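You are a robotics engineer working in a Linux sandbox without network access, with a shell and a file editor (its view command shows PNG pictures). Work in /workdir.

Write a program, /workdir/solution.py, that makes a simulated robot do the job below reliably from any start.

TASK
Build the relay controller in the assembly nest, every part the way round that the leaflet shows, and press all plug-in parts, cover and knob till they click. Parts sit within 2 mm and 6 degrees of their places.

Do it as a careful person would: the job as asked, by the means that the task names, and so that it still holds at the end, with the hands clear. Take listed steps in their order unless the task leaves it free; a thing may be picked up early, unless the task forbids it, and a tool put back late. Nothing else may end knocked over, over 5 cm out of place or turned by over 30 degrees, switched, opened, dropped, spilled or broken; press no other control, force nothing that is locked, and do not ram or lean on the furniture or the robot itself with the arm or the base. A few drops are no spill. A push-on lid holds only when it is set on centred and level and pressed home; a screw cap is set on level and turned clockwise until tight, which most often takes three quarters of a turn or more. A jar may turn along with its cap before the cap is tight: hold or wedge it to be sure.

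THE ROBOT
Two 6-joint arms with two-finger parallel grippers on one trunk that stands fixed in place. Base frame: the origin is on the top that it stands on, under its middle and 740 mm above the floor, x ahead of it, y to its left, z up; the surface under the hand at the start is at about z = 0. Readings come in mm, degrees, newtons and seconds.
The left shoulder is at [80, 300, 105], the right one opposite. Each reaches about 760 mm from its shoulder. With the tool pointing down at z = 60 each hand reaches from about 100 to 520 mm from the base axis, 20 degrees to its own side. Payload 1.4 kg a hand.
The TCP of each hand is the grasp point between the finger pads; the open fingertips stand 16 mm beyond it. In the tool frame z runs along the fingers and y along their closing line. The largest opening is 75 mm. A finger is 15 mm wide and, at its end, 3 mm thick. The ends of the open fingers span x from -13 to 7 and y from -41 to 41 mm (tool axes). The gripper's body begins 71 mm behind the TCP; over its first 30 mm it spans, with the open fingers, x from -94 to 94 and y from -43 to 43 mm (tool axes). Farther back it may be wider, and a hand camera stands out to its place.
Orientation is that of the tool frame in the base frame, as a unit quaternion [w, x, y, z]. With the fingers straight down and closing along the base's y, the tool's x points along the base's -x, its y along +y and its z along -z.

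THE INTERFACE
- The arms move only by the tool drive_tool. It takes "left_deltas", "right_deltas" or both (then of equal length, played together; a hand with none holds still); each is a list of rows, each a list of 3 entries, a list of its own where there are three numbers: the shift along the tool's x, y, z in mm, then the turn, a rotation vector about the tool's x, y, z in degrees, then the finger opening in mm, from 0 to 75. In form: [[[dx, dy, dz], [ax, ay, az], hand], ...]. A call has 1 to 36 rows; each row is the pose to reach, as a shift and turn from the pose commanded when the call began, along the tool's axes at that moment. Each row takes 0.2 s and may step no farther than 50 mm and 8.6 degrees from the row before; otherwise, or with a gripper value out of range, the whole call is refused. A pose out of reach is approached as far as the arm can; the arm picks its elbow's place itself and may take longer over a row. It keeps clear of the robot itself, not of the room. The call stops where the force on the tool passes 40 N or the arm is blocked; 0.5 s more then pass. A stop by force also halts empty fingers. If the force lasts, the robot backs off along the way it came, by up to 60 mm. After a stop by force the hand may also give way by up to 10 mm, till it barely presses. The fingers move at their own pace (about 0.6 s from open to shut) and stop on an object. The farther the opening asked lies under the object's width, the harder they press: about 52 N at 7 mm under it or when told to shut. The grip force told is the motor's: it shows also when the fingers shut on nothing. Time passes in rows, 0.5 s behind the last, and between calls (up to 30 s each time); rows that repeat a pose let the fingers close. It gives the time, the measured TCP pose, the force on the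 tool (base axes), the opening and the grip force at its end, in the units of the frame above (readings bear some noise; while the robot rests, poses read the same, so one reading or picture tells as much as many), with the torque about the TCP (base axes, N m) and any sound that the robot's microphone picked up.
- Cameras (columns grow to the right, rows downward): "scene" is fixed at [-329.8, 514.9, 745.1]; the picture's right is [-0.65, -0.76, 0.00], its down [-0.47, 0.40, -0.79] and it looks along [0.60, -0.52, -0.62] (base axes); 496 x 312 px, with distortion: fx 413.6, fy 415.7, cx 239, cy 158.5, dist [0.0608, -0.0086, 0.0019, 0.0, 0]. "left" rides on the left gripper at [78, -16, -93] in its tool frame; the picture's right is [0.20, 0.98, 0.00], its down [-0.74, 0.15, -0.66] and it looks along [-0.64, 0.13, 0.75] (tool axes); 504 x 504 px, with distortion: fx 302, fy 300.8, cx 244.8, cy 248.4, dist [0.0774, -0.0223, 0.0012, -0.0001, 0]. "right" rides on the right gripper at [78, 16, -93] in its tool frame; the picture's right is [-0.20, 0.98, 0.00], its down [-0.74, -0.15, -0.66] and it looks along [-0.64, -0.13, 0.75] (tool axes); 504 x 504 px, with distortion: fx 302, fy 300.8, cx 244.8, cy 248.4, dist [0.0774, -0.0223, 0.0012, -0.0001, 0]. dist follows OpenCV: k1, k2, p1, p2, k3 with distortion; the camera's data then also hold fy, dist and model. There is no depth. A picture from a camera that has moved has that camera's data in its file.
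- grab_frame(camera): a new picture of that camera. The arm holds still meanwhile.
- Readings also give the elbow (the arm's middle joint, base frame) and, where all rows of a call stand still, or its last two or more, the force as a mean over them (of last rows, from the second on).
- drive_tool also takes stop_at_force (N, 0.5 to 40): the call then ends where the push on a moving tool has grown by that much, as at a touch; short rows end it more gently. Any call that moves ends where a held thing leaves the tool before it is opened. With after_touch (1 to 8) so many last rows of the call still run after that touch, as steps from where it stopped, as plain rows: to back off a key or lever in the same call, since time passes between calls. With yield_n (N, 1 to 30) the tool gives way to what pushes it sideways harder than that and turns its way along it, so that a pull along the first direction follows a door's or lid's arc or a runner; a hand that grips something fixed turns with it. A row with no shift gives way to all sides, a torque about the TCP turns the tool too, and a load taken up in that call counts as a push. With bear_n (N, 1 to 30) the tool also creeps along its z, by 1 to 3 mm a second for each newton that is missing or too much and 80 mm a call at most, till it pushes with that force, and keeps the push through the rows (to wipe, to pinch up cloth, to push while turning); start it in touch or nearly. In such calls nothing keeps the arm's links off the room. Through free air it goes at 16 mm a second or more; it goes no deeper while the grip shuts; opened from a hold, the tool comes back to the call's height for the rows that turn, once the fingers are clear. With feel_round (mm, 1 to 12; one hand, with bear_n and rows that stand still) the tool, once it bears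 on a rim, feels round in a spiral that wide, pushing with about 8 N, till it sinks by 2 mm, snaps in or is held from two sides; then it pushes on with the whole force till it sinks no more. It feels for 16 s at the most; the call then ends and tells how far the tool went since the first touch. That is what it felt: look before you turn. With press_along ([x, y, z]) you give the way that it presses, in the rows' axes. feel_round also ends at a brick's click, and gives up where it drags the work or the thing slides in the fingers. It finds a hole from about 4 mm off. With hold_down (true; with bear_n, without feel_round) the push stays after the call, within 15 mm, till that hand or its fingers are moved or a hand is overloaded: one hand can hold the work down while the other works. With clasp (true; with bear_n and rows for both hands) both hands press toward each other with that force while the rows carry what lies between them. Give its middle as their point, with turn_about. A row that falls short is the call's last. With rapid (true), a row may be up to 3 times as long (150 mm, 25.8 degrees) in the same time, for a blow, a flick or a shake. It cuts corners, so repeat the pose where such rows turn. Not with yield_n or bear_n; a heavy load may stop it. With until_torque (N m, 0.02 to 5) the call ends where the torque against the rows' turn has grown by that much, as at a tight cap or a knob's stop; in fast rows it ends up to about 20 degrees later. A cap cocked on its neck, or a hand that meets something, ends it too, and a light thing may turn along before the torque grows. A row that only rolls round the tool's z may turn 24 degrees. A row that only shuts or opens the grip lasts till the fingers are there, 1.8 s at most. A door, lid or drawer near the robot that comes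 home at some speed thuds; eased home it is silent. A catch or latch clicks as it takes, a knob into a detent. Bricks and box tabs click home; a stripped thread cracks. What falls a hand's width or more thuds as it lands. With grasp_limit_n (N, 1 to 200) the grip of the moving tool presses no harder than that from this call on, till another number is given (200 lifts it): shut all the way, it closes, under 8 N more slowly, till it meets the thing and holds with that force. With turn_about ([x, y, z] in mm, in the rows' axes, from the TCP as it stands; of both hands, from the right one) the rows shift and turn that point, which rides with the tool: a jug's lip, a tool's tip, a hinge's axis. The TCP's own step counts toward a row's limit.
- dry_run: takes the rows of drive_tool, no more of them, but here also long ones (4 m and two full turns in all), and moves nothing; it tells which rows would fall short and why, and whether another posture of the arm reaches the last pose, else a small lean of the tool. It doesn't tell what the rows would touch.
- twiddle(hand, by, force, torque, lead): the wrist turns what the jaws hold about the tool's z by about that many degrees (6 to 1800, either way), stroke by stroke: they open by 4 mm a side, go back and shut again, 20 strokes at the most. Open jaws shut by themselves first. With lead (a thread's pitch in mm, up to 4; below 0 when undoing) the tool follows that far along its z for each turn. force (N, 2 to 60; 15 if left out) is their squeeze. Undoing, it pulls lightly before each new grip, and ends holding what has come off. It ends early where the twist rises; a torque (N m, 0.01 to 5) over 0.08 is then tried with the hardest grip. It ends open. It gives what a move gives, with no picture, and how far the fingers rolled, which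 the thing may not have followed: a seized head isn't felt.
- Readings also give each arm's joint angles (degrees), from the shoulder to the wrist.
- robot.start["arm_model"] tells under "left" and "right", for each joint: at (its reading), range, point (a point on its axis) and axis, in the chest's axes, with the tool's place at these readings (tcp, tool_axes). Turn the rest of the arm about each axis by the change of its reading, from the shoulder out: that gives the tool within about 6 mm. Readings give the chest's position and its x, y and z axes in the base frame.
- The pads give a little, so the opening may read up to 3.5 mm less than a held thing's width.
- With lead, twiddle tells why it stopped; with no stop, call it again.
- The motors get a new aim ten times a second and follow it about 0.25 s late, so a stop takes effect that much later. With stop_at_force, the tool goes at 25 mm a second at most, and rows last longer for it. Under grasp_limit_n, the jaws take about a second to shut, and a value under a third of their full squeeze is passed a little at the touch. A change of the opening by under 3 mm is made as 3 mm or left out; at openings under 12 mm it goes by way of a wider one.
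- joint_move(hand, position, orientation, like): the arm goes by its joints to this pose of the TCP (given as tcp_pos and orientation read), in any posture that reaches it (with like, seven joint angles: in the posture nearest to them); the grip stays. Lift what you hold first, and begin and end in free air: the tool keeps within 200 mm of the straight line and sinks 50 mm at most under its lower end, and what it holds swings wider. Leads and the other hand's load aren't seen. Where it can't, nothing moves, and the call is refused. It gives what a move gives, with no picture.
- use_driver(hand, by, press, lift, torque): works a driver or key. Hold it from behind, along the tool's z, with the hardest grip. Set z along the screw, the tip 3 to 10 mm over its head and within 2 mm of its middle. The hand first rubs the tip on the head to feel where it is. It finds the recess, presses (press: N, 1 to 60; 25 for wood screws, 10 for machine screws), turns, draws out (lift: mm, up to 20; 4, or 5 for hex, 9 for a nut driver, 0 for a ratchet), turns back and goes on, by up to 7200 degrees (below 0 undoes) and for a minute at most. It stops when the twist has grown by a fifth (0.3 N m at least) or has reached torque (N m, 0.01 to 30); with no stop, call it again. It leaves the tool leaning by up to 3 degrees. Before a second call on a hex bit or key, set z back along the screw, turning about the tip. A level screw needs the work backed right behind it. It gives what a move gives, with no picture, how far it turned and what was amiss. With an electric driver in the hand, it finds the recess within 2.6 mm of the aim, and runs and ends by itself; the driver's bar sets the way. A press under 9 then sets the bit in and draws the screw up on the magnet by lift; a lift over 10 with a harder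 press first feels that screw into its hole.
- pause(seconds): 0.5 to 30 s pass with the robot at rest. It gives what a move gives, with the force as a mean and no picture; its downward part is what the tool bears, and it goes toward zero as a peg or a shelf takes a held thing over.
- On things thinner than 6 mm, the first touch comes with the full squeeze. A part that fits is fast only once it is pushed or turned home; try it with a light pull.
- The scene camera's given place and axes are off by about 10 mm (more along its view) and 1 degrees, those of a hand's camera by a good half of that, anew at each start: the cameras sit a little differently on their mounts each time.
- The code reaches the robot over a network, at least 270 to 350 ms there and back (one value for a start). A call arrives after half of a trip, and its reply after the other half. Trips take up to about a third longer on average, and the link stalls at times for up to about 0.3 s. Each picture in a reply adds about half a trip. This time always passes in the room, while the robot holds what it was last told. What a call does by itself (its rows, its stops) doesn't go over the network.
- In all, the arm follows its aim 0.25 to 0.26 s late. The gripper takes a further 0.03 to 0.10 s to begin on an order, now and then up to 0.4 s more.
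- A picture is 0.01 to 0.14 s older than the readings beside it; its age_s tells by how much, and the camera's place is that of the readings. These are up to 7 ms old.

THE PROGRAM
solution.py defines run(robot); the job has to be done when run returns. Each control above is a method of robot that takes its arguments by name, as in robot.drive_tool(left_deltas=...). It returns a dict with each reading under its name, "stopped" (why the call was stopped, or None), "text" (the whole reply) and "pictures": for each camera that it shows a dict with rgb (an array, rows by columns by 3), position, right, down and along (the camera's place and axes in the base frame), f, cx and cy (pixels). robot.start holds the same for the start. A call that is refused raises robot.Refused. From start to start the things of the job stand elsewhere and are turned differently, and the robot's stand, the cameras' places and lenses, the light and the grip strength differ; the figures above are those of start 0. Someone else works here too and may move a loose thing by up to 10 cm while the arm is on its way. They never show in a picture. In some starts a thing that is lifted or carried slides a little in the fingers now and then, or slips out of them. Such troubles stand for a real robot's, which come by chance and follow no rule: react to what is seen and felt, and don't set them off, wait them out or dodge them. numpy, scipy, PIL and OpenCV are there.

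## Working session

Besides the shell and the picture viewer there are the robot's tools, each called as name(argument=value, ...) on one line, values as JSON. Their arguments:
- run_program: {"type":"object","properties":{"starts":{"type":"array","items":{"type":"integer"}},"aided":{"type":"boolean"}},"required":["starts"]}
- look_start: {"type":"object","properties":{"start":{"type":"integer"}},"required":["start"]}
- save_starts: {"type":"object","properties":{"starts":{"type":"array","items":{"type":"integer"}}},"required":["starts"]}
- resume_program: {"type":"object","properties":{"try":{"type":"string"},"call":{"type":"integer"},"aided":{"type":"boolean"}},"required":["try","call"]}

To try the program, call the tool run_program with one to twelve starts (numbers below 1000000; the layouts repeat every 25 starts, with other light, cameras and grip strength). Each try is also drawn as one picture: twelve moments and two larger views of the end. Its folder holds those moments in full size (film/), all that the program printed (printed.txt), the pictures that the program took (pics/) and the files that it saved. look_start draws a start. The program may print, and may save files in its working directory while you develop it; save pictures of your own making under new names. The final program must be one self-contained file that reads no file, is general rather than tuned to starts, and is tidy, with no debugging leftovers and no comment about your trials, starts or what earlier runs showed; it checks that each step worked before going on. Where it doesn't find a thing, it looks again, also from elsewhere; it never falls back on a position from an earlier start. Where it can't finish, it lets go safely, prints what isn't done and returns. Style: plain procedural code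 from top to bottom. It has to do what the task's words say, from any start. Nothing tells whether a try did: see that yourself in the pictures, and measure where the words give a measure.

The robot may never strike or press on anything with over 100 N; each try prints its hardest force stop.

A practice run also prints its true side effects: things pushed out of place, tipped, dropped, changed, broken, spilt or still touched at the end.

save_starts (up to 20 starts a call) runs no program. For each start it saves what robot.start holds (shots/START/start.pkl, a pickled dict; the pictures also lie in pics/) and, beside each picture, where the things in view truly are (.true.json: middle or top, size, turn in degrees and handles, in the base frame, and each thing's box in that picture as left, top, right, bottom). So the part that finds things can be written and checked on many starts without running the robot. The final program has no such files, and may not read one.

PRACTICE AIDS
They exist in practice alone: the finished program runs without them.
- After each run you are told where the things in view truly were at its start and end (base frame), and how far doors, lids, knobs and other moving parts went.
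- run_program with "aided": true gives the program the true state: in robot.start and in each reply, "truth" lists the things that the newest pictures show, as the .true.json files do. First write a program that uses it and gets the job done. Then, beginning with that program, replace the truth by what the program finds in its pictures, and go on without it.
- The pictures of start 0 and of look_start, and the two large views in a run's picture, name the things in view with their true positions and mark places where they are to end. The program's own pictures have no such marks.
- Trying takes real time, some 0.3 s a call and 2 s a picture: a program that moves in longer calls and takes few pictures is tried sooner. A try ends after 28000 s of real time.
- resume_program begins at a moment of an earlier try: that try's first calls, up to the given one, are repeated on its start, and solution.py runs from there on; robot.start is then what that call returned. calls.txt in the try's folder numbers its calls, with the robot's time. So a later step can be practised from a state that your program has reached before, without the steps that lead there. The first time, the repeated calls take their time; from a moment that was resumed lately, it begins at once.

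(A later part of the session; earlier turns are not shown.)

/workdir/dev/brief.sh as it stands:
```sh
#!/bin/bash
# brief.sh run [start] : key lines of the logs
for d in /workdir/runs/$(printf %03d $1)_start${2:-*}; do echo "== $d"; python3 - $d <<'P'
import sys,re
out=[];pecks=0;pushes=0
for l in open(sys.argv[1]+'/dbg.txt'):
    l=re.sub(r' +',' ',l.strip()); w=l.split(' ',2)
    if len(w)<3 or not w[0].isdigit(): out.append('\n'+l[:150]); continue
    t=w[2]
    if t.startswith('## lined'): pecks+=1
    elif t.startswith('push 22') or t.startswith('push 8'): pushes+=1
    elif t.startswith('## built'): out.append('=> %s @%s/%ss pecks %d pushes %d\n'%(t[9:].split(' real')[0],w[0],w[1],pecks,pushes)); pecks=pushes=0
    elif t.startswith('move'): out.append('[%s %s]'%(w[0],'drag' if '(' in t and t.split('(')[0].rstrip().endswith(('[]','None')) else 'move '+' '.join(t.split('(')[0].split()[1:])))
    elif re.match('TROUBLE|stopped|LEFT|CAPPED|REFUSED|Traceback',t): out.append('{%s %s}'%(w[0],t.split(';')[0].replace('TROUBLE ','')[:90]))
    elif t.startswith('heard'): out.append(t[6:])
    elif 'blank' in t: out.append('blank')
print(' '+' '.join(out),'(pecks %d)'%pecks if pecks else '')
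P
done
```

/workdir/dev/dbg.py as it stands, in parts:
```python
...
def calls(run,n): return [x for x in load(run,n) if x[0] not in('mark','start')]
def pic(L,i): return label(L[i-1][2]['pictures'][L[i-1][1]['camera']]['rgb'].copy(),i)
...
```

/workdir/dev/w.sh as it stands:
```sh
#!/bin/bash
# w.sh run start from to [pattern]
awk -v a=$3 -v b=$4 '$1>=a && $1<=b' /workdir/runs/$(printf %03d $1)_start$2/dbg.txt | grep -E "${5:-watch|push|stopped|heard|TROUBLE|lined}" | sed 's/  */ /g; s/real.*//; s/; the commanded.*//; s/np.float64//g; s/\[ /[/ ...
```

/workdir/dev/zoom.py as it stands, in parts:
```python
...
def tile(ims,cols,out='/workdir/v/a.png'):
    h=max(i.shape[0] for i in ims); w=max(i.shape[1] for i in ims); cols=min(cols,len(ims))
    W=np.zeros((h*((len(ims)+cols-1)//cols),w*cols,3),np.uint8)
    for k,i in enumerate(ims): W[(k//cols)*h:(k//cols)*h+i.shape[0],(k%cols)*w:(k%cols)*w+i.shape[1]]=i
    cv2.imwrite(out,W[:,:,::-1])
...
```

```bash
cd /workdir; dev/brief.sh 20; cat src/30_shapes.py | sed -n 95,195p
```

```text
== /workdir/runs/020_start101
 {36 stopped: stopped in row 6 (left hand): the held thing left the tool} {38 the left arm was stopped on its way: stopped in row 6 (left hand): the held thing left the} {39 the base slipped out of the fingers} => base @75/136s pecks 1 pushes 1
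 => board @104/190s pecks 1 pushes 1
 snap => yellow relay @152/278s pecks 1 pushes 1
 snap => teal relay @235/413s pecks 2 pushes 5
 snap => second yellow relay @399/653s pecks 7 pushes 11
 snap => fuse @576/881s pecks 9 pushes 10
 {613 stopped: stopped in row 3 (right hand): the arm was blocked} {625 the right arm can't reach that far} [627 move display] {661 stopped: stopped in row 3 (right hand): the arm was blocked} {674 stopped: stopped in row 3 (right hand): the arm was blocked} snap => display @699/1092s pecks 4 pushes 6
 snap => cover @774/1199s pecks 3 pushes 2
 [779 move knob] snap => knob @832/1300s pecks 1 pushes 1
 {832 CAPPED} 
== /workdir/runs/020_start102
 [26 move yellow relay] [43 move teal relay] => base @87/162s pecks 1 pushes 1
 => board @122/229s pecks 1 pushes 1
 {138 the left arm can't reach that far} [140 move yellow relay None False] {140 the yellow relay can't be moved} [142 move yellow relay None False] {142 the yellow relay can't be moved} [144 move yellow relay None False] {144 the yellow relay can't be moved} {144 LEFT yellow relay} 
== /workdir/runs/020_start111
 => base @50/90s pecks 1 pushes 1
 => board @83/146s pecks 1 pushes 1
 snap => yellow relay @164/264s pecks 4 pushes 3
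 snap => teal relay @247/391s pecks 4 pushes 4
 snap => second yellow relay @288/465s pecks 1 pushes 1
 [312 move fuse] snap => fuse @345/584s pecks 1 pushes 1
 snap => display @374/642s pecks 1 pushes 1
 snap => cover @403/698s pecks 1 pushes 1
 snap => knob @432/756s pecks 1 pushes 1
 [437 move orange plug] snap => orange plug @492/879s pecks 1 pushes 1
 snap => green plug @547/978s pecks 2 pushes 1
 
== /workdir/runs/020_start115
 [24 move base] [39 move base] {41 the base isn't where it was} [45 drag] => base @85/164s pecks 1 pushes 1
 => board @190/307s pecks 6 pushes 5
 {232 stopped: stopped in row 3 (left hand): the force on the tool passed its limit at 40 N (the} snap => yellow relay @271/441s pecks 4 pushes 3
 snap => teal relay @315/520s pecks 1 pushes 1
 [320 move second yellow relay] snap => second yellow relay @374/634s pecks 1 pushes 1
 snap => fuse @421/711s pecks 1 pushes 1
 [427 move display] snap => display @470/814s pecks 1 pushes 1
 snap => cover @505/868s pecks 1 pushes 1
 snap => knob @536/933s pecks 1 pushes 1
 [561 move orange plug] snap => orange plug @678/1152s pecks 6 pushes 4
 [683 drag] [693 move green plug] {710 the fingers missed the green plug} [714 move green plug] {730 the fingers missed the green plug} [735 move green plug] {751 the fingers missed the green plug} [755 move green plug] {757 CAPPED} 
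== /workdir/runs/020_start120
 [27 move knob] [47 move base] => base @89/167s pecks 1 pushes 1
 => board @138/239s pecks 2 pushes 2
 [143 move yellow relay] {200 stopped: stopped in row 3 (right hand): the arm was blocked} snap => yellow relay @214/382s pecks 2 pushes 2
 snap => teal relay @258/464s pecks 1 pushes 1
 blank snap => second yellow relay @308/549s pecks 1 pushes 1
 [314 move fuse] {374 stopped: stopped in row 3 (right hand): the force on the tool passed its limit at 43 N (th} {389 stopped: stopped in row 1 (right hand): the arm was blocked} snap => fuse @403/698s pecks 3 pushes 3
 [409 move display] snap => display @460/802s pecks 1 pushes 1
 snap => cover @565/941s pecks 5 pushes 4
 snap => knob @594/995s pecks 1 pushes 1
 [599 drag] {601 REFUSED joint_move it found no way there} {601 it found no way there} [607 drag] {673 stopped: stopped in row 3 (left hand): the arm was blocked} {711 stopped: stopped in row 3 (left hand): the arm was blocked} snap => orange plug @729/1220s pecks 5 pushes 4
 snap => green plug @769/1301s pecks 1 pushes 1
 {769 CAPPED} 
== /workdir/runs/020_start122
 => base @58/106s pecks 1 pushes 1
 => board @127/199s pecks 3 pushes 3
 snap => yellow relay @168/285s pecks 1 pushes 1
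 snap => teal relay @223/383s pecks 2 pushes 2
 snap => second yellow relay @265/464s pecks 1 pushes 1
 snap => fuse @313/547s pecks 1 pushes 1
 snap => display @342/602s pecks 1 pushes 1
 [345 move cover] snap => cover @390/690s pecks 1 pushes 1
 snap => knob @421/754s pecks 1 pushes 1
 {472 stopped: stopped in row 3 (left hand): the arm was blocked} {490 stopped: stopped in row 3 (left hand): the arm was blocked (hand on something outside)} {502 stopped: stopped in row 3 (left hand): the arm was blocked (hand on something outside)} {528 stopped: stopped in row 3 (left hand): the arm was blocked (hand on something outside)} {554 stopped: stopped in row 3 (left hand): the arm was blocked (hand on something outside)} {560 stopped: stopped in row 3 (left hand): the arm was blocked (hand on something outside)} {574 stopped: stopped in row 3 (left hand): the arm was blocked} {588 stopped: stopped in row 3 (left hand): the arm was blocked (hand on something outside)} {593 the orange plug doesn't go in} [595 move orange plug None False] {595 the orange plug can't be moved} [597 move orange plug None False] {597 the orange plug can't be moved} [599 move orange plug None False] {599 the orange plug can't be moved} {599 LEFT orange plug} (pecks 10)
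            (box(6, (-18, -6), (9.6, 15.2)), "steel"), (drum(0, -12, 2.8, (15.2, 35), 12), "steel"),
            (box(span(-14, 0.5), 12, (0, 8)), "dark"), (box(span(14, 0.5), 12, (0, 8)), "dark")]


def finger_solids(gap):
    sections = [[(x, gap / 2 + y, z) for x in (back, 6.7 - 0.5 * (z == 16)) for y in (inner, outer)]
                for z, back, inner, outer in FINGER]
    return [([(x, s * y, z) for x, y, z in a + b], "dark") for a, b in zip(sections, sections[1:]) for s in (-1, 1)]


def hull(points):
    """The planes and the edges of the convex solid round some points."""
    shell = ConvexHull(points)
    planes, face = np.unique(np.round(shell.equations, 5) + 0.0, axis=0, return_inverse=True)
    edges = {tuple(sorted(np.delete(corners, k))) for i, corners in enumerate(shell.simplices) for k in range(3)
             if face[i] != face[shell.neighbors[i, k]]}
    return planes, shell.points[np.array(sorted(edges))]


def make_bulk(clouds, step=12.0, padding=0.0):
    """Tables for keeping some convex clouds of points clear of others, by padding at least."""
    clouds = [np.array(cloud, float) for cloud in clouds]
    corners, skin = np.vstack(clouds), []
    for shell in map(ConvexHull, clouds):
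        for triangle in shell.points[shell.simplices]:
            count = int(np.ptp(triangle, axis=0).max() / step * 1.5) + 1
            i, j = np.tril_indices(count + 1)
            skin.append(np.column_stack([count - i, i - j, j]) / count @ triangle)
    skin = np.vstack(skin)
    skin = np.vstack([corners, skin[np.unique(np.round(skin / step), axis=0, return_index=True)[1]]])
    middle = (corners.min(0) + corners.max(0)) / 2
    return dict(clouds=clouds, planes=np.array([np.resize(hull(cloud)[0], (12, 4)) for cloud in clouds]) - (0, 0, 0, padding),
                skin=np.vstack([skin.T, np.ones(len(skin))]), middle=np.append(middle, 1), padding=padding,
                radius=np.linalg.norm(corners - middle, axis=1).max() + padding)


def make_shape(solids, step, body=None, bulk=None):
    """Tables for drawing a shape, for finding it in pictures and for keeping clear of it.

    body is the box that its outline follows; bulk are simpler solids to keep clear of.
    """
    corners = np.vstack([points for points, _ in solids])
    body = corners if body is None else np.array(body, float)
    low, high = body.min(0), body.max(0)
    hulls = [hull(np.array(points, float)) for points, _ in solids]
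    shape = dict(planes=np.array([np.vstack([planes] + [(0, 0, 0, -1)] * (24 - len(planes))) for planes, _ in hulls]),
                 paint=np.array([PAINTS.index(paint) for _, paint in solids]), middle=(low + high) / 2, half=(high - low) / 2,
                 corners=np.array(box(*zip(corners.min(0), corners.max(0)))), radius=np.linalg.norm(high - low) / 2)
    shape["bulk"] = make_bulk([shape["corners"]] if bulk is None else bulk, 12 * step)
    dots = []
    for a, b in np.vstack([edges for _, edges in hulls]):
        length = np.linalg.norm(b - a)
        count = max(1, int(length / step))
        along = (np.arange(count)[:, None] + 0.5) / count
        dots.append(np.hstack([a + (b - a) * along, np.tile((b - a) / length, (count, 1)), np.minimum(along, 1 - along) * length]))
    shape["dots"] = np.vstack(dots)
    return shape


def joined(members):
    """One shape, for fitting only, of several (shape, pose)."""
    dots = [np.hstack([moved(T, shape["dots"][:, :3]), shape["dots"][:, 3:6] @ T[:3, :3].T, shape["dots"][:, 6:]]) for shape, T in members]
    return dict(planes=np.vstack([shape["planes"] @ inverse(T) for shape, T in members]), dots=np.vstack(dots),
                paint=np.concatenate([shape["paint"] for shape, _ in members]), middle=np.zeros(3))


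# Finger sections in the tool frame: z, x of the sloping back, and y of the inner and outer face.
FINGER = [(16, -4.4, 0.1, 2.4), (14, -6, 0, 3.1), (0, -18.6, 0.1, 5.5), (-11.5, -28.9, 0.8, 7.6),
          (-30, -45.6, 1.9, 15.4), (-50, -68, 3.1, 23.8), (-62, -94, 4.5, 25)]
RELAY_XS, FUSE_X = (-59, -41, -23), -6.5
LEAFLET = [(x, y, z) for x in (-210, 210) for y, z in ((-96.5, 0), (38, 265), (40, 264), (-94.5, 0))]

SHAPES = {
    "nest": make_shape(nest_solids(), 1.2, box(124.7, 44.8, (0, 8)), [box(124.7, 44.8, (0, 8))] + [s for s, _ in nest_solids()[2:]]),
    "base": make_shape(base_solids(), 1.2, box(102, 28, (0, 10))),
    "board": make_shape(board_solids(), 0.8, box(96, 22, (0, 10)), [box(96, 22, (0, 1.6))] + [s for s, _ in board_solids()[1:6]]
                        + [box((-68, 1), 18.8, (0, 11.3))]),
    "cover": make_shape(cover_solids(), 1.0, None, [s for s, _ in cover_solids()[:2]]),
    "yellow relay": make_shape(relay_solids("yellow"), 0.5, box(6.25, 14.5, (6, 30))),
    "teal relay": make_shape(relay_solids("teal"), 0.5, box(6.25, 14.5, (6, 30))),
    "fuse": make_shape(fuse_solids(), 0.5, box(4.7, 16, (5.7, 27))),
    "orange plug": make_shape(plug_solids("orange", 12, [(-10, -3.7), (-0.6, 9.8)], 3), 0.5),
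    "green plug": make_shape(plug_solids("green", 15.5, [(-13.3, -6.9), (-3.9, 13.4)], 4), 0.5),
    "display": make_shape(display_solids(), 0.5, box(20, 22, (8, 12)), [box(20, 22, (0, 9.6)), box(15.8, (3, 18.8), (9, 20.3)),
                                                                        box(3, span(-12, 3), (9, 35))]),
    "knob": make_shape([(drum(0, 0, 9.75, (0, 15.7)), "dark"), (drum(0, 0, 7.75, (15.6, 15.8)), "pale")], 0.5),
    "tray": make_shape([(box(88, 56, (0, 14)), "pale"), (patch(85, 53, 14), "pink")], 2.0),
    "bin": make_shape([(box(75, 55, (0, 60)), "dark")], 2.0),
    "leaflet": make_shape([(LEAFLET, "pale")], 3.0, None, [LEAFLET + box(210, (0, 96.5), (0, 0))]),
}
PALM = make_shape([(box((-94, 7), 41, (-84, -64)), "dark"), (drum(-44, 0, 31, (-170, -84), 10), "dark")], 20)
FINGER_SHAPES = {}


def finger_shape(gap):
    gap = -1.4 if gap < 0.5 else round(gap * 4) / 4
    if gap not in FINGER_SHAPES:
        shape = make_shape(finger_solids(gap), 0.7, None, [box(1, 1, 1)])
        shape["dots"] = shape["dots"][(shape["dots"][:, 2] > -46) & (shape["dots"][:, 0] > -42)]
        FINGER_SHAPES[gap] = shape
    return FINGER_SHAPES[gap]
```

```bash
cd /workdir; dev/w.sh 20 122 421 510 'watch|push|stopped|heard|TROUBLE|lined|carry|held q|closed|settled'
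```

```text
 426 768 carry orange plug ('right', 11) 28
 430 777 settled 1 [0.38 0.77 -0.15]
 433 781 closed [-0.5 0.2 -1.6 -0.1 -0. 0.1] 22.3 24.0
 435 783 held q 0.84 [-0.2 -0.4 0.5 0.5 0.2 -0.2]
 435 783 carry orange plug ('right', 0) 28
 437 788 held q 0.82 [0.1 0.1 -0.1 -0. 0.1 0.1]
 440 796 settled 0 [0.48 0.41 0.74]
 444 801 closed [0.8 -0.9 0.4 0. -0. -0.1] 22.3 24.0
 447 803 held q 0.73 [-1. 0.1 -0.2 -0.3 -0. -0.1]
 447 803 carry orange plug ('left', 0) None
 452 817 held q 0.78 [-1.7 0.4 2.5 -0.9 -0.8 -0.9]
 452 817 watch [(0.71)] fix [-2.69 -2.86 1.25] misfit [1.7 -3.9 20. -1.3 0.1 1.6]
 453 820 settled 0 [1.15 0.44 3.56]
 455 820 held q 0.75 [-0.7 1.2 -1.6 -1.3 11.3 0.4]
 455 820 watch [(0.6)] fix [1.21 -0.15 -0.67] misfit [-3.5 0.7 15.3 0.9 10.9 0. ]
 459 826 settled 3 [-0.26 0.07 -1.97]
 459 826 ## lined orange plug 
 462 828 held q 0.67 [-0.4 -0. 1.4 0.1 -8.9 0.1]
 462 828 watch [(0.65)] fix [-2.78 -1.48 0.61] misfit [3. -0.4 6.8 -0.6 -9.5 0.1]
 465 831 held q 0.64 [0.8 0.6 -1.8 0. -0. 0.1]
 465 831 watch [(0.74)] fix [0.81 -0.69 -2.68] misfit [0.2 -1.3 7.3 -1.1 -8. 0.6]
 467 835 settled 1 [0.25 -0.71 0.71]
 467 835 ## lined orange plug 
 470 837 held q 0.74 [0.2 0.7 -2.8 -0.3 -0.1 0.4]
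 470 837 watch [(0.73)] fix [1.28 0.69 -0.88] misfit [0.7 1.2 7.7 -0.1 0.6 0. ]
 471 840 push 22 [-2.8, 3.4, 23.9]
 472 842 stopped: stopped in row 3 (left hand): the arm was blocked
 475 843 held q 0.77 [-1.6 -0.2 -0.4 -1.3 9.6 1. ]
 475 843 watch [(0.69)] fix [0.3 -0.54 0.22] misfit [1.3 2. 9.4 1.4 8.6 0.1]
 478 846 held q 0.74 [0.5 0.3 -0.2 -0.2 0. 0.3]
 478 846 watch [(0.7)] fix [1.27 -1.14 -0.13] misfit [1. 1.4 9.6 0.7 9. -0.2]
 485 855 settled 6 [0.77 0.53 0.32]
 485 855 ## lined orange plug 
 488 857 held q 0.66 [0.2 0. -0.2 -0.4 -1.8 0.4]
 488 857 watch [(0.7)] fix [-0.6 -1.01 0.72] misfit [1.2 -1. 7.9 -0.3 -1.7 0. ]
 489 861 push 22 [-1.6, 4.9, 26.1]
 490 862 stopped: stopped in row 3 (left hand): the arm was blocked (hand on something outside)
 493 863 held q 0.66 [1.5 0.3 -0.7 -0.4 -2.1 -0.1]
 493 863 watch [(0.7)] fix [0.81 0.6 -0.76] misfit [2.6 -1.5 8.3 -1.6 -4.9 1.5]
 496 866 held q 0.62 [-0.5 0. -0.4 -0. -0. 0. ]
 496 866 watch [(0.73)] fix [-1.11 0.11 -1.16] misfit [0.4 -1.5 8.5 -2.1 -5.6 1.7]
 497 869 settled 0 [0.49 -0.63 0.27]
 497 869 ## lined orange plug 
 500 871 held q 0.63 [-2.2 0.1 2.1 -0.2 -9.3 0.2]
 500 871 watch [(0.65)] fix [-2.94 -1.3 0.47] misfit [2.2 -1.1 6.4 -0.3 -9.1 0.4]
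 501 875 push 22 [-1.7, 4.0, 26.4]
 502 877 stopped: stopped in row 3 (left hand): the arm was blocked (hand on something outside)
 505 878 held q 0.66 [0.1 0.6 -1.4 0. 0.1 0. ]
 505 878 watch [(0.64)] fix [-0.27 0.3 -1.89] misfit [1.9 -1.2 5.5 -1.1 -9.7 1.6]
 508 881 held q 0.60 [-1. 0.1 -1.6 -0. 0.5 0.1]
 508 881 watch [(0.72)] fix [-0.52 -0.84 -2.39] misfit [-1.3 -1.3 6.8 -1.1 -8.1 1.9]
```

```bash
cd /workdir; dev/w.sh 20 122 447 470 'anchor'; cd dev; python - <<'P'
from dbg import *
L=calls(20,122)
for i in range(447,463): print(i,L[i-1][0],L[i-1][1].get('camera'),[k for k in L[i-1][1] if 'deltas' in k])
ims=[pic(L,i) for i in (446+1,451,452,454,455,461,462) if L[i-1][0]=='grab_frame']
tile(ims,4)
P
```

```text
 452 817 anchor left q 0.00 [] [0. -0. 0.]
 452 817 anchor right q 0.66 130 [0.59 -1.1 1.29]
 452 817 anchor right q 0.75 98 [-0.45 -0.28 0.15]
 455 820 anchor left q 0.00 [] [0. -0. 0.]
 455 820 anchor right q 0.66 131 [0.72 0.26 0.06]
 455 820 anchor right q 0.73 92 [-0.51 -0.26 0.12]
 462 828 anchor left q 0.00 [] [0. -0. 0.]
 462 828 anchor right q 0.66 131 [0.94 0.33 0.31]
 462 828 anchor right q 0.77 101 [-0.25 -0.24 0.06]
 465 831 anchor left q 0.00 [] [0. -0. 0.]
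 465 831 anchor right q 0.66 127 [0.51 0.25 0.14]
 465 831 anchor right q 0.74 102 [-0.24 -0.27 0.06]
 470 837 anchor left q 0.00 [] [0. -0. 0.]
 470 837 anchor right q 0.68 131 [0.33 0.18 -0.02]
 470 837 anchor right q 0.79 104 [-0.23 -0.23 -0.02]
447 grab_frame left []
448 drive_tool None ['right_deltas']
449 drive_tool None ['left_deltas']
450 drive_tool None ['right_deltas']
451 grab_frame left []
452 grab_frame right []
453 drive_tool None ['left_deltas']
454 grab_frame left []
455 grab_frame right []
456 drive_tool None ['left_deltas']
457 drive_tool None ['left_deltas']
458 drive_tool None ['left_deltas']
459 drive_tool None ['left_deltas']
460 drive_tool None ['left_deltas']
461 grab_frame left []
462 grab_frame right []
```

View /workdir/v/a.png

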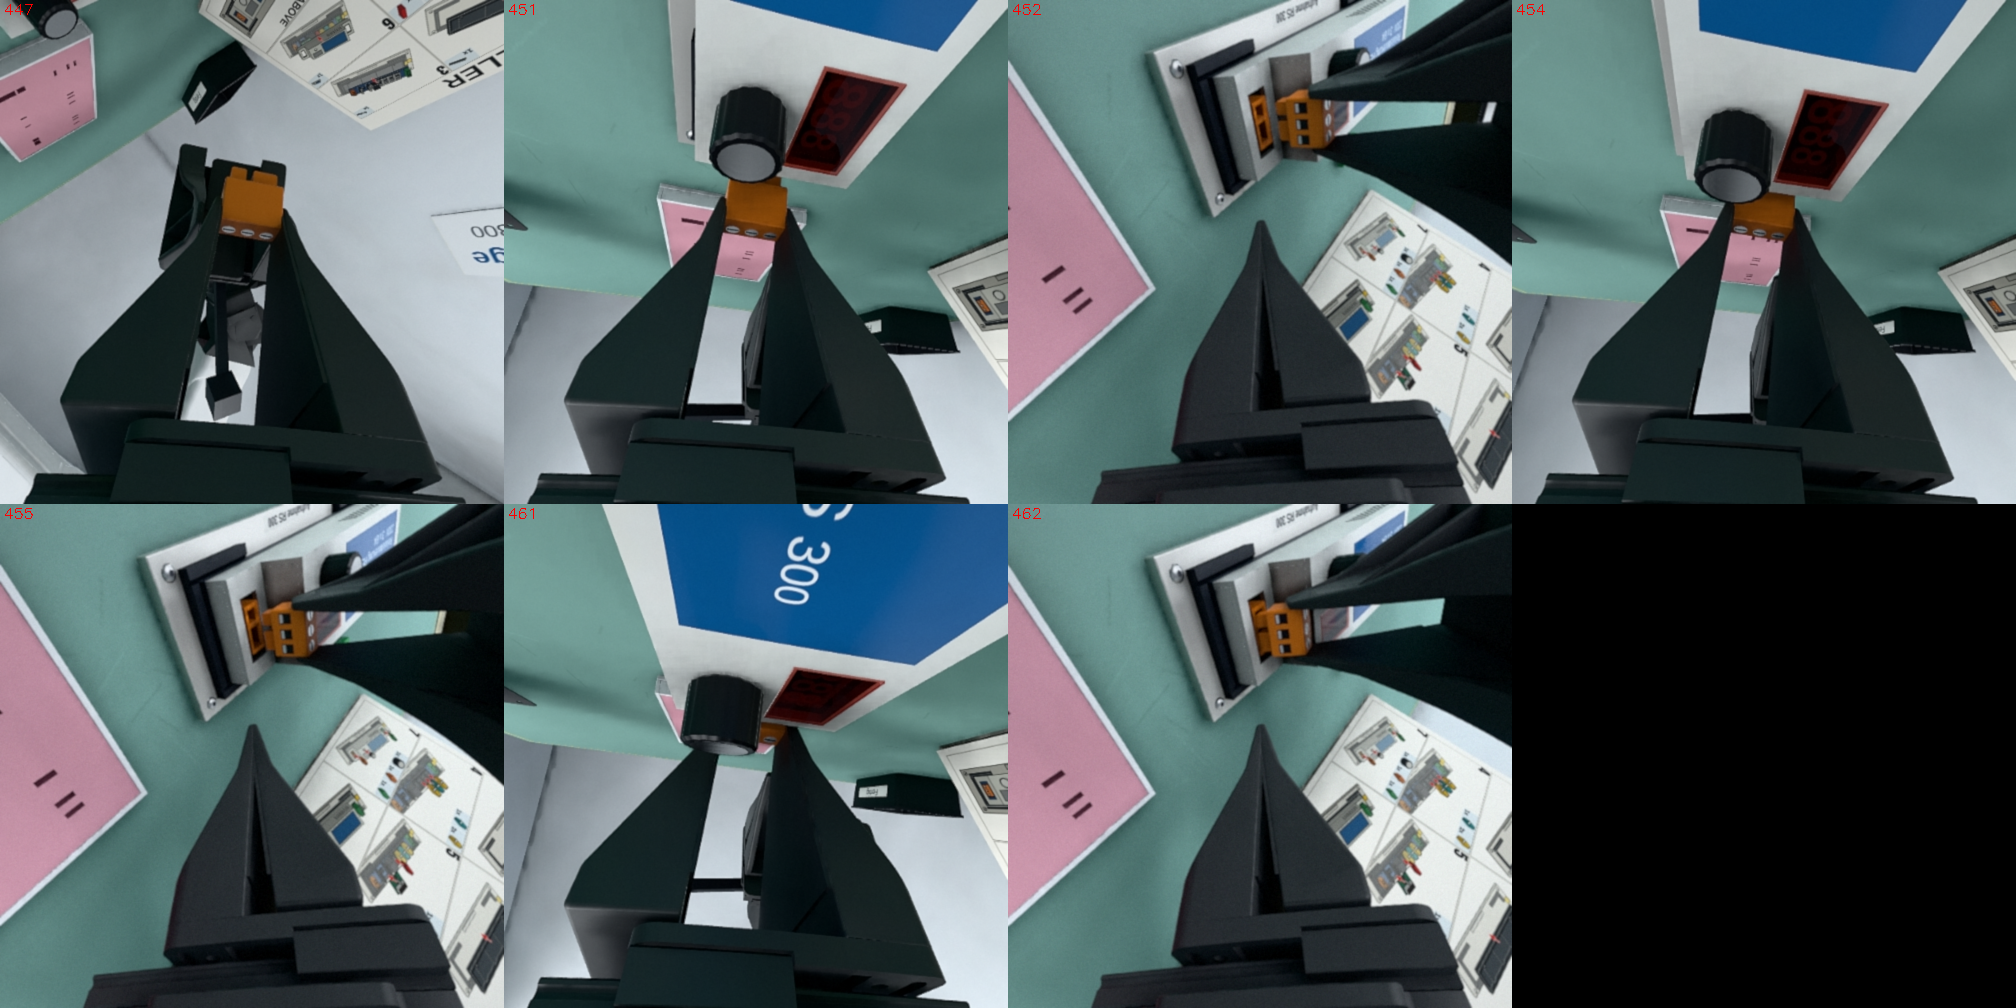

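```bash
cd /workdir; cat exp/feel.py; ls runs | tr '\n' ' '; cat src/40_vision.py | sed -n 215,387p
```

```text
import os
def run(robot):
    n=int(os.getcwd().split('start')[-1])
    robot=Logged(robot); restore(robot,13,n,'lined yellow relay'); note(robot.start)
    hand=next(iter(NOW['held'])); thing=NOW['held'][hand]; board=NOW['things']['board']
    def look():
        p=snap(hand); sight_held(hand,p,(1,.5,1.5,1,3,1)); T,q=sight(board,p,(2.5, 2.5, 1.5, 0.5, 0.5, 0.7))
        say('off',q,untwist(inverse(T@SEATS['yellow relay'][1])@thing['pose'])*[1,1,1,57,57,57]); return T
    T=look(); tool=T@SEATS['yellow relay'][1]@inverse(thing['grip'])
    glide(hand,raised(tool,7),4); look()
    down=inverse(tool_pose(hand))[:3,:3]@[0,0,-1]
    st=send({hand:[NOW['command'][hand]]*3},bear_n=25,feel_round=3,press_along=down.tolist())
    say(st,NOW['reply']['text'],list(NOW['reply'])); look()
    restate(hand); say(NOW['reply']['text'][:300]); look()
002_start1 004_start0 005_start0 006_start0 007_start25 008_start25 009_start25 010_start25 010_start31 011_start0 011_start1 011_start10 011_start12 011_start16 011_start2 011_start21 011_start3 011_start4 011_start5 011_start8 011_start9 012_start0 012_start12 012_start8 012_start9 013_start1 013_start11 013_start4 013_start6 014_start1 015_start1 016_start1 016_start11 016_start15 016_start20 016_start22 016_start6 017_start1 017_start11 017_start15 017_start20 018_start1 018_start11 018_start15 018_start20 018_start22 018_start6 019_start17 019_start3 019_start9 020_start101 020_start102 020_start111 020_start115 020_start120 020_start122 def cover_robot(picture):
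    """Marks where the robot shows in a picture: all of it as hidden, and as covered but for its fingers and what lies behind a held thing."""
    back = inverse(camera_pose(picture))
    depth = min([(back @ tool_pose(hand))[2, 3] for hand in NOW["held"]], default=np.inf)
    seen, covering = [], [(FIXTURES, np.eye(4))]
    for hand, (q, gap) in picture["hands"].items():
        frames = true_chain(hand, q)
        gripper = gripper_bulks(hand, frames[-1], gap)
        body = gripper[4:5] + link_bulks(frames)[:4] if hand == picture["hand"] else gripper[4:] + link_bulks(frames)
        seen += gripper[:4] + body
        covering += [(bulk, T) for bulk, T in body if (back @ T @ bulk["middle"])[2] < depth]
    picture["covered"] = outline_mask(picture, covering, 2)
    picture["robot"] = picture["hidden"] = picture["covered"] | outline_mask(picture, seen, 3)


def develop(picture, hand):
    """Adds the joint angles at a picture, its colours balanced on the mat, and the odds of each paint."""
    flange = pose(nearest_rotation(np.column_stack([picture[key] for key in ("right", "down", "along")])), picture["position"])
    colour = picture["rgb"].astype(np.float32)
    red, green, blue = colour[::4, ::4].reshape(-1, 3).T
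    mat = (red > 0.62 * green) & (red < 0.86 * green) & (blue > 0.87 * green) & (blue < 1.06 * green) & (green > 80)
    if mat.mean() > 0.04:
        NOW["balance"][hand] = PALETTE[0] / np.median([red[mat], green[mat], blue[mat]], 1)
    colour *= NOW["balance"][hand].astype(np.float32)
    levels = np.minimum(cv2.GaussianBlur(colour, (3, 3), 0.6) // 5, 63).astype(int)
    joints = dict(NOW["joints"], **{hand: unchain(hand, flange @ inverse(MOUNT[hand]), slack=1)})
    picture = dict(picture, hand=hand, joints=joints[hand], hands={h: (joints[h], NOW["gap"][h]) for h in SIDE},
                   colour=colour, odds=TINT_TABLE[levels @ (4096, 64, 1)])
    picture["ground"] = picture["odds"][..., 0]
    cover_robot(picture)
    return picture


def snap(hand):
    return develop(NOW["robot"].grab_frame(camera=hand)["pictures"][hand], hand)


def add_patches(shape, count=60):
    """Points on a shape's faces with their paints, and points that lie just outside its outline."""
    chance = np.random.default_rng(0)
    found = []
    for direction in unit(np.array(box(1, 1.1, 1.2) + [(0.1, 0, 1), (1, 0.1, 0), (-1, 0.1, 0)])):
        eye = pose(Rotation.align_vectors([-direction], [(0, 0, 1)])[0].as_matrix(), shape["middle"] + 20 * shape["radius"] * direction)
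        aims = moved(inverse(eye), chance.uniform(shape["corners"][0], shape["corners"][-1], (300, 3)))
        depth, paint, normal, owner = cast([(shape, inverse(eye))], aims / aims[:, 2:])
        rows = np.column_stack([moved(eye, aims / aims[:, 2:] * depth[:, None]), normal @ eye[:3, :3].T, paint])
        found.append(rows[(owner == 0) & (rows[:, 5] > -0.5)])
    found = np.vstack(found)
    found = found[(found[:, 6] != PAINTS.index("steel")) | (shape is SHAPES["display"])]
    weight = np.bincount(found[:, 6].astype(int))[found[:, 6].astype(int)] ** -0.5
    shape["patches"] = found[chance.choice(len(found), count, replace=False, p=weight / weight.sum())]
    gap, halo = 1.5 + 0.04 * shape["radius"], []
    for axis, a, b in itertools.product(range(3), (-1, 1), (-1, 1)):
        first, second = np.eye(3)[(axis + 1) % 3] * a, np.eye(3)[(axis + 2) % 3] * b
        number = int(1.5 + 7 * shape["half"][axis] / shape["radius"])
        for along in (np.arange(number) + 0.5) / number * 2 - 1:
            halo.append([*(shape["middle"] + (first + second) * (shape["half"] + gap) + np.eye(3)[axis] * along * shape["half"]), *first, *second])
    shape["halo"] = np.array(halo)


def likeness(pictures, shape, poses):
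    """From -1 to 1: how well the colours in some pictures agree with a shape at each of several poses."""
    patches, halo = shape["patches"], shape["halo"]
    points = np.vstack([patches[:, :3], halo[:, :3]]).T.astype(np.float32)
    paints, inner = patches[:, 6].astype(int), len(patches)
    main = np.bincount(paints).argmax()
    total, trust = np.zeros(len(poses)), np.zeros(len(poses))
    for picture in pictures:
        local = (inverse(camera_pose(picture)) @ poses).astype(np.float32)
        middle = local[:, :3, :3] @ shape["middle"] + local[:, :3, 3]
        near = np.flatnonzero((np.abs(middle[:, :2]).max(1) < 0.85 * middle[:, 2] + shape["radius"]) & (middle[:, 2] > 20))
        R = local[near, :3, :3]
        seen = (R @ points).transpose(0, 2, 1) + local[near, None, :3, 3]
        pixels = (project(picture, seen) + 0.5).astype(np.int32)
        column, row = pixels[..., 0].clip(0, 503), pixels[..., 1].clip(0, 503)
        shown = (column == pixels[..., 0]) & (row == pixels[..., 1]) & (seen[..., 2] > 15) & ~picture["hidden"][row, column]
        eye = unit(-(middle[near, None] @ R)[:, 0])
        facing = np.clip(eye @ patches[:, 3:6].T * 2.5 - 0.25, 0, 1)
        edge = (eye @ halo[:, 3:6].T) * (eye @ halo[:, 6:].T) < 0
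        odds = picture["odds"]
        inside = odds[row[:, :inner], column[:, :inner], paints] / 127.5 - 1
        outside = (picture["ground"][row[:, inner:], column[:, inner:]] - odds[row[:, inner:], column[:, inner:], main].astype(float)) / 255
        score, share = 0, 1
        for value, weight, known, part in [(inside, facing, shown[:, :inner], 0.6), (outside, edge, shown[:, inner:], 0.4)]:
            score = score + part * (value * weight * known).sum(1) / ((weight * known).sum(1) + 1e-6)
            share = share * (weight * known).sum(1) / (weight.sum(1) + 1e-6)
        total[near] += score * share * (2 + score) ** 2
        trust[near] += share * (2 + score) ** 2
    return total / np.maximum(trust + 0.6, 5.0)


def support(spots, kind):
    """The height of what a thing would lie on at some spots: the nest, the tray or the mat."""
    heights = np.zeros(len(spots))
    for thing in [NOW["things"][name] for name in ("nest", "tray") if name in NOW["things"] and name != kind]:
        inside = (SHAPES[thing["kind"]]["half"] - np.abs(moved(inverse(thing["pose"]), spots[:, :3])))[:, :2].min(1)
        heights += np.clip(0.5 + inside / 20, 0, 1) * 2 * SHAPES[thing["kind"]]["half"][2]
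    return heights


def hunt(pictures, kind, near=None, slack=(4, 4), tries=3000, keep=30):
    """Likely poses of a thing that is at rest, the best first, with their likeness.

    near is a (place, radius) to search in; slack lets the height and the tilt differ, in mm and degrees.
    """
    shape, chance = SHAPES[kind], NOW["chance"]
    paint = PAINTS.index(TELLTALE[kind])
    rests = np.array(RESTS[kind])[np.where(chance.random(tries) < 0.6, chance.integers(2, size=tries), chance.integers(6, size=tries)) % len(RESTS[kind])]
    marks = shape["patches"][shape["patches"][:, 6] == paint][:, :3]
    marks = (rests[:, :3, :3] @ marks[chance.integers(len(marks), size=tries), :, None])[..., 0] + rests[:, :3, 3]
    sights = [np.zeros((0, 7))]
    for picture in pictures:
        _, blobs, stats, _ = cv2.connectedComponentsWithStats(((picture["odds"][..., paint] > 140) & ~picture["hidden"]).astype(np.uint8))
        rows, columns = np.nonzero(blobs)
        area = stats[blobs[rows, columns], cv2.CC_STAT_AREA]
        pick = chance.permutation(np.flatnonzero(area > 5))[:20000]
        if len(pick):
            camera = camera_pose(picture)
            directions = rays(picture, np.column_stack([columns[pick], rows[pick]])) @ camera[:3, :3].T
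            sights.append(np.column_stack([np.tile(camera[:3, 3], (len(pick), 1)), directions, area[pick] ** -0.6 * len(area) / len(pick)]))
    sights = np.vstack(sights)
    ground = sights[:, :2] + sights[:, 3:5] * (marks[:, 2].mean() - sights[:, 2:3]) / np.minimum(sights[:, 5:6], -1e-3)
    centre, radius = near or ((350, 0), 900)
    sights = sights[np.linalg.norm(ground - centre[:2], axis=1) < radius + shape["radius"]]
    if not len(sights):
        return []
    sights = sights[chance.choice(len(sights), tries, p=sights[:, 6] / sights[:, 6].sum())]
    states = np.zeros((tries, 6))
    for _ in range(2):
        spots = sights[:, :3] + sights[:, 3:6] * (marks[:, 2:] + states[:, 2:3] - sights[:, 2:3]) / sights[:, 5:6]
        states[:, 2] = support(spots, kind)
    middles = rests[:, :3, :3] @ shape["middle"] + rests[:, :3, 3]
    states[:, 5] = chance.uniform(-np.pi, np.pi, tries)
    states[:, :2] = (spots + Rotation.from_rotvec(states[:, 3:]).apply(middles - marks))[:, :2]

    def rate(states, rests):
        poses = np.tile(np.eye(4), (len(states), 1, 1))
        poses[:, :3, :3] = Rotation.from_euler("xyz", states[:, 3:]).as_matrix() @ rests[:, :3, :3]
        poses[:, :3, 3] = states[:, :3] - poses[:, :3, :3] @ shape["middle"]
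        poses[:, 2, 3] += rests[:, 2, :3] @ shape["middle"] + rests[:, 2, 3]
        strain = ((states[:, 2] - support(states, kind)) / slack[0]) ** 2 + (np.degrees(states[:, 3:5]) ** 2).sum(1) / slack[1] ** 2
        strain += 3 * (np.abs(rests[:, 2, 0]) < 0.5) * (kind in TOPPLERS)
        return poses, likeness(pictures, shape, poses) - 0.02 * strain - (np.linalg.norm(states[:, :2] - centre[:2], axis=1) > radius)

    best = np.argsort(-rate(states, rests)[1])[:keep]
    states, rests = states[best], rests[best]
    stride = 2.5 + 0.04 * shape["radius"]
    scale = np.array([stride, stride, slack[0] / 2, *np.radians([slack[1] / 2] * 2), 1.2 * stride / shape["radius"]])
    for size in (1.5, 1, 0.7, 0.5, 0.3):
        tried = states[:, None] + chance.normal(size=(len(states), 20, 6)) * scale * size * (np.arange(20) > 0)[:, None]
        poses, scores = rate(tried.reshape(-1, 6), np.repeat(rests, 20, 0))
        best = scores.reshape(-1, 20).argmax(1) + 20 * np.arange(len(states))
        states, poses, scores = tried.reshape(-1, 6)[best], poses[best], scores[best]
    likely = []
    for k in np.argsort(-scores):
        if all(mm > 0.3 * shape["radius"] or degrees > 25 for mm, degrees in (apart(poses[k], T) for T, _ in likely)):
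            likely.append((poses[k], scores[k]))
    return likely


TELLTALE = {"nest": "dark", "base": "grey", "board": "blue", "cover": "blue", "yellow relay": "yellow", "teal relay": "teal",
            "fuse": "red", "orange plug": "orange", "green plug": "green", "display": "pcb", "knob": "pale", "tray": "pink",
            "bin": "dark", "leaflet": "pale"}
TOPPLERS = ("yellow relay", "teal relay", "fuse", "orange plug", "green plug")
LYING = [pitched(-90), pitched(90)] + [hinge(0, np.radians(angle)) for angle in (0, 90, 180, 270)]
RESTS = {kind: [raised(T, -moved(T, shape["corners"])[:, 2].min()) for T in LYING] if kind in TOPPLERS else [np.eye(4)]
         for kind, shape in SHAPES.items()}
for each in SHAPES.values():
    add_patches(each)
SHAPES["leaflet"].update(
    patches=np.array([(x, -96.5 + 0.5075 * z, z, 0, -0.89, 0.45, PAINTS.index("pale")) for z in (3, 9, 20, 45) for x in np.linspace(-205, 205, 21)]),
    halo=np.array([(x, y, 0, 0, 0, 1, 0, 0, -1) for x, y in [*itertools.product(np.linspace(-205, 205, 15), (-102, -115)),
                                                           *itertools.product((-230, -217, 217, 230), (-98, -92, -86, -80))]]))
```

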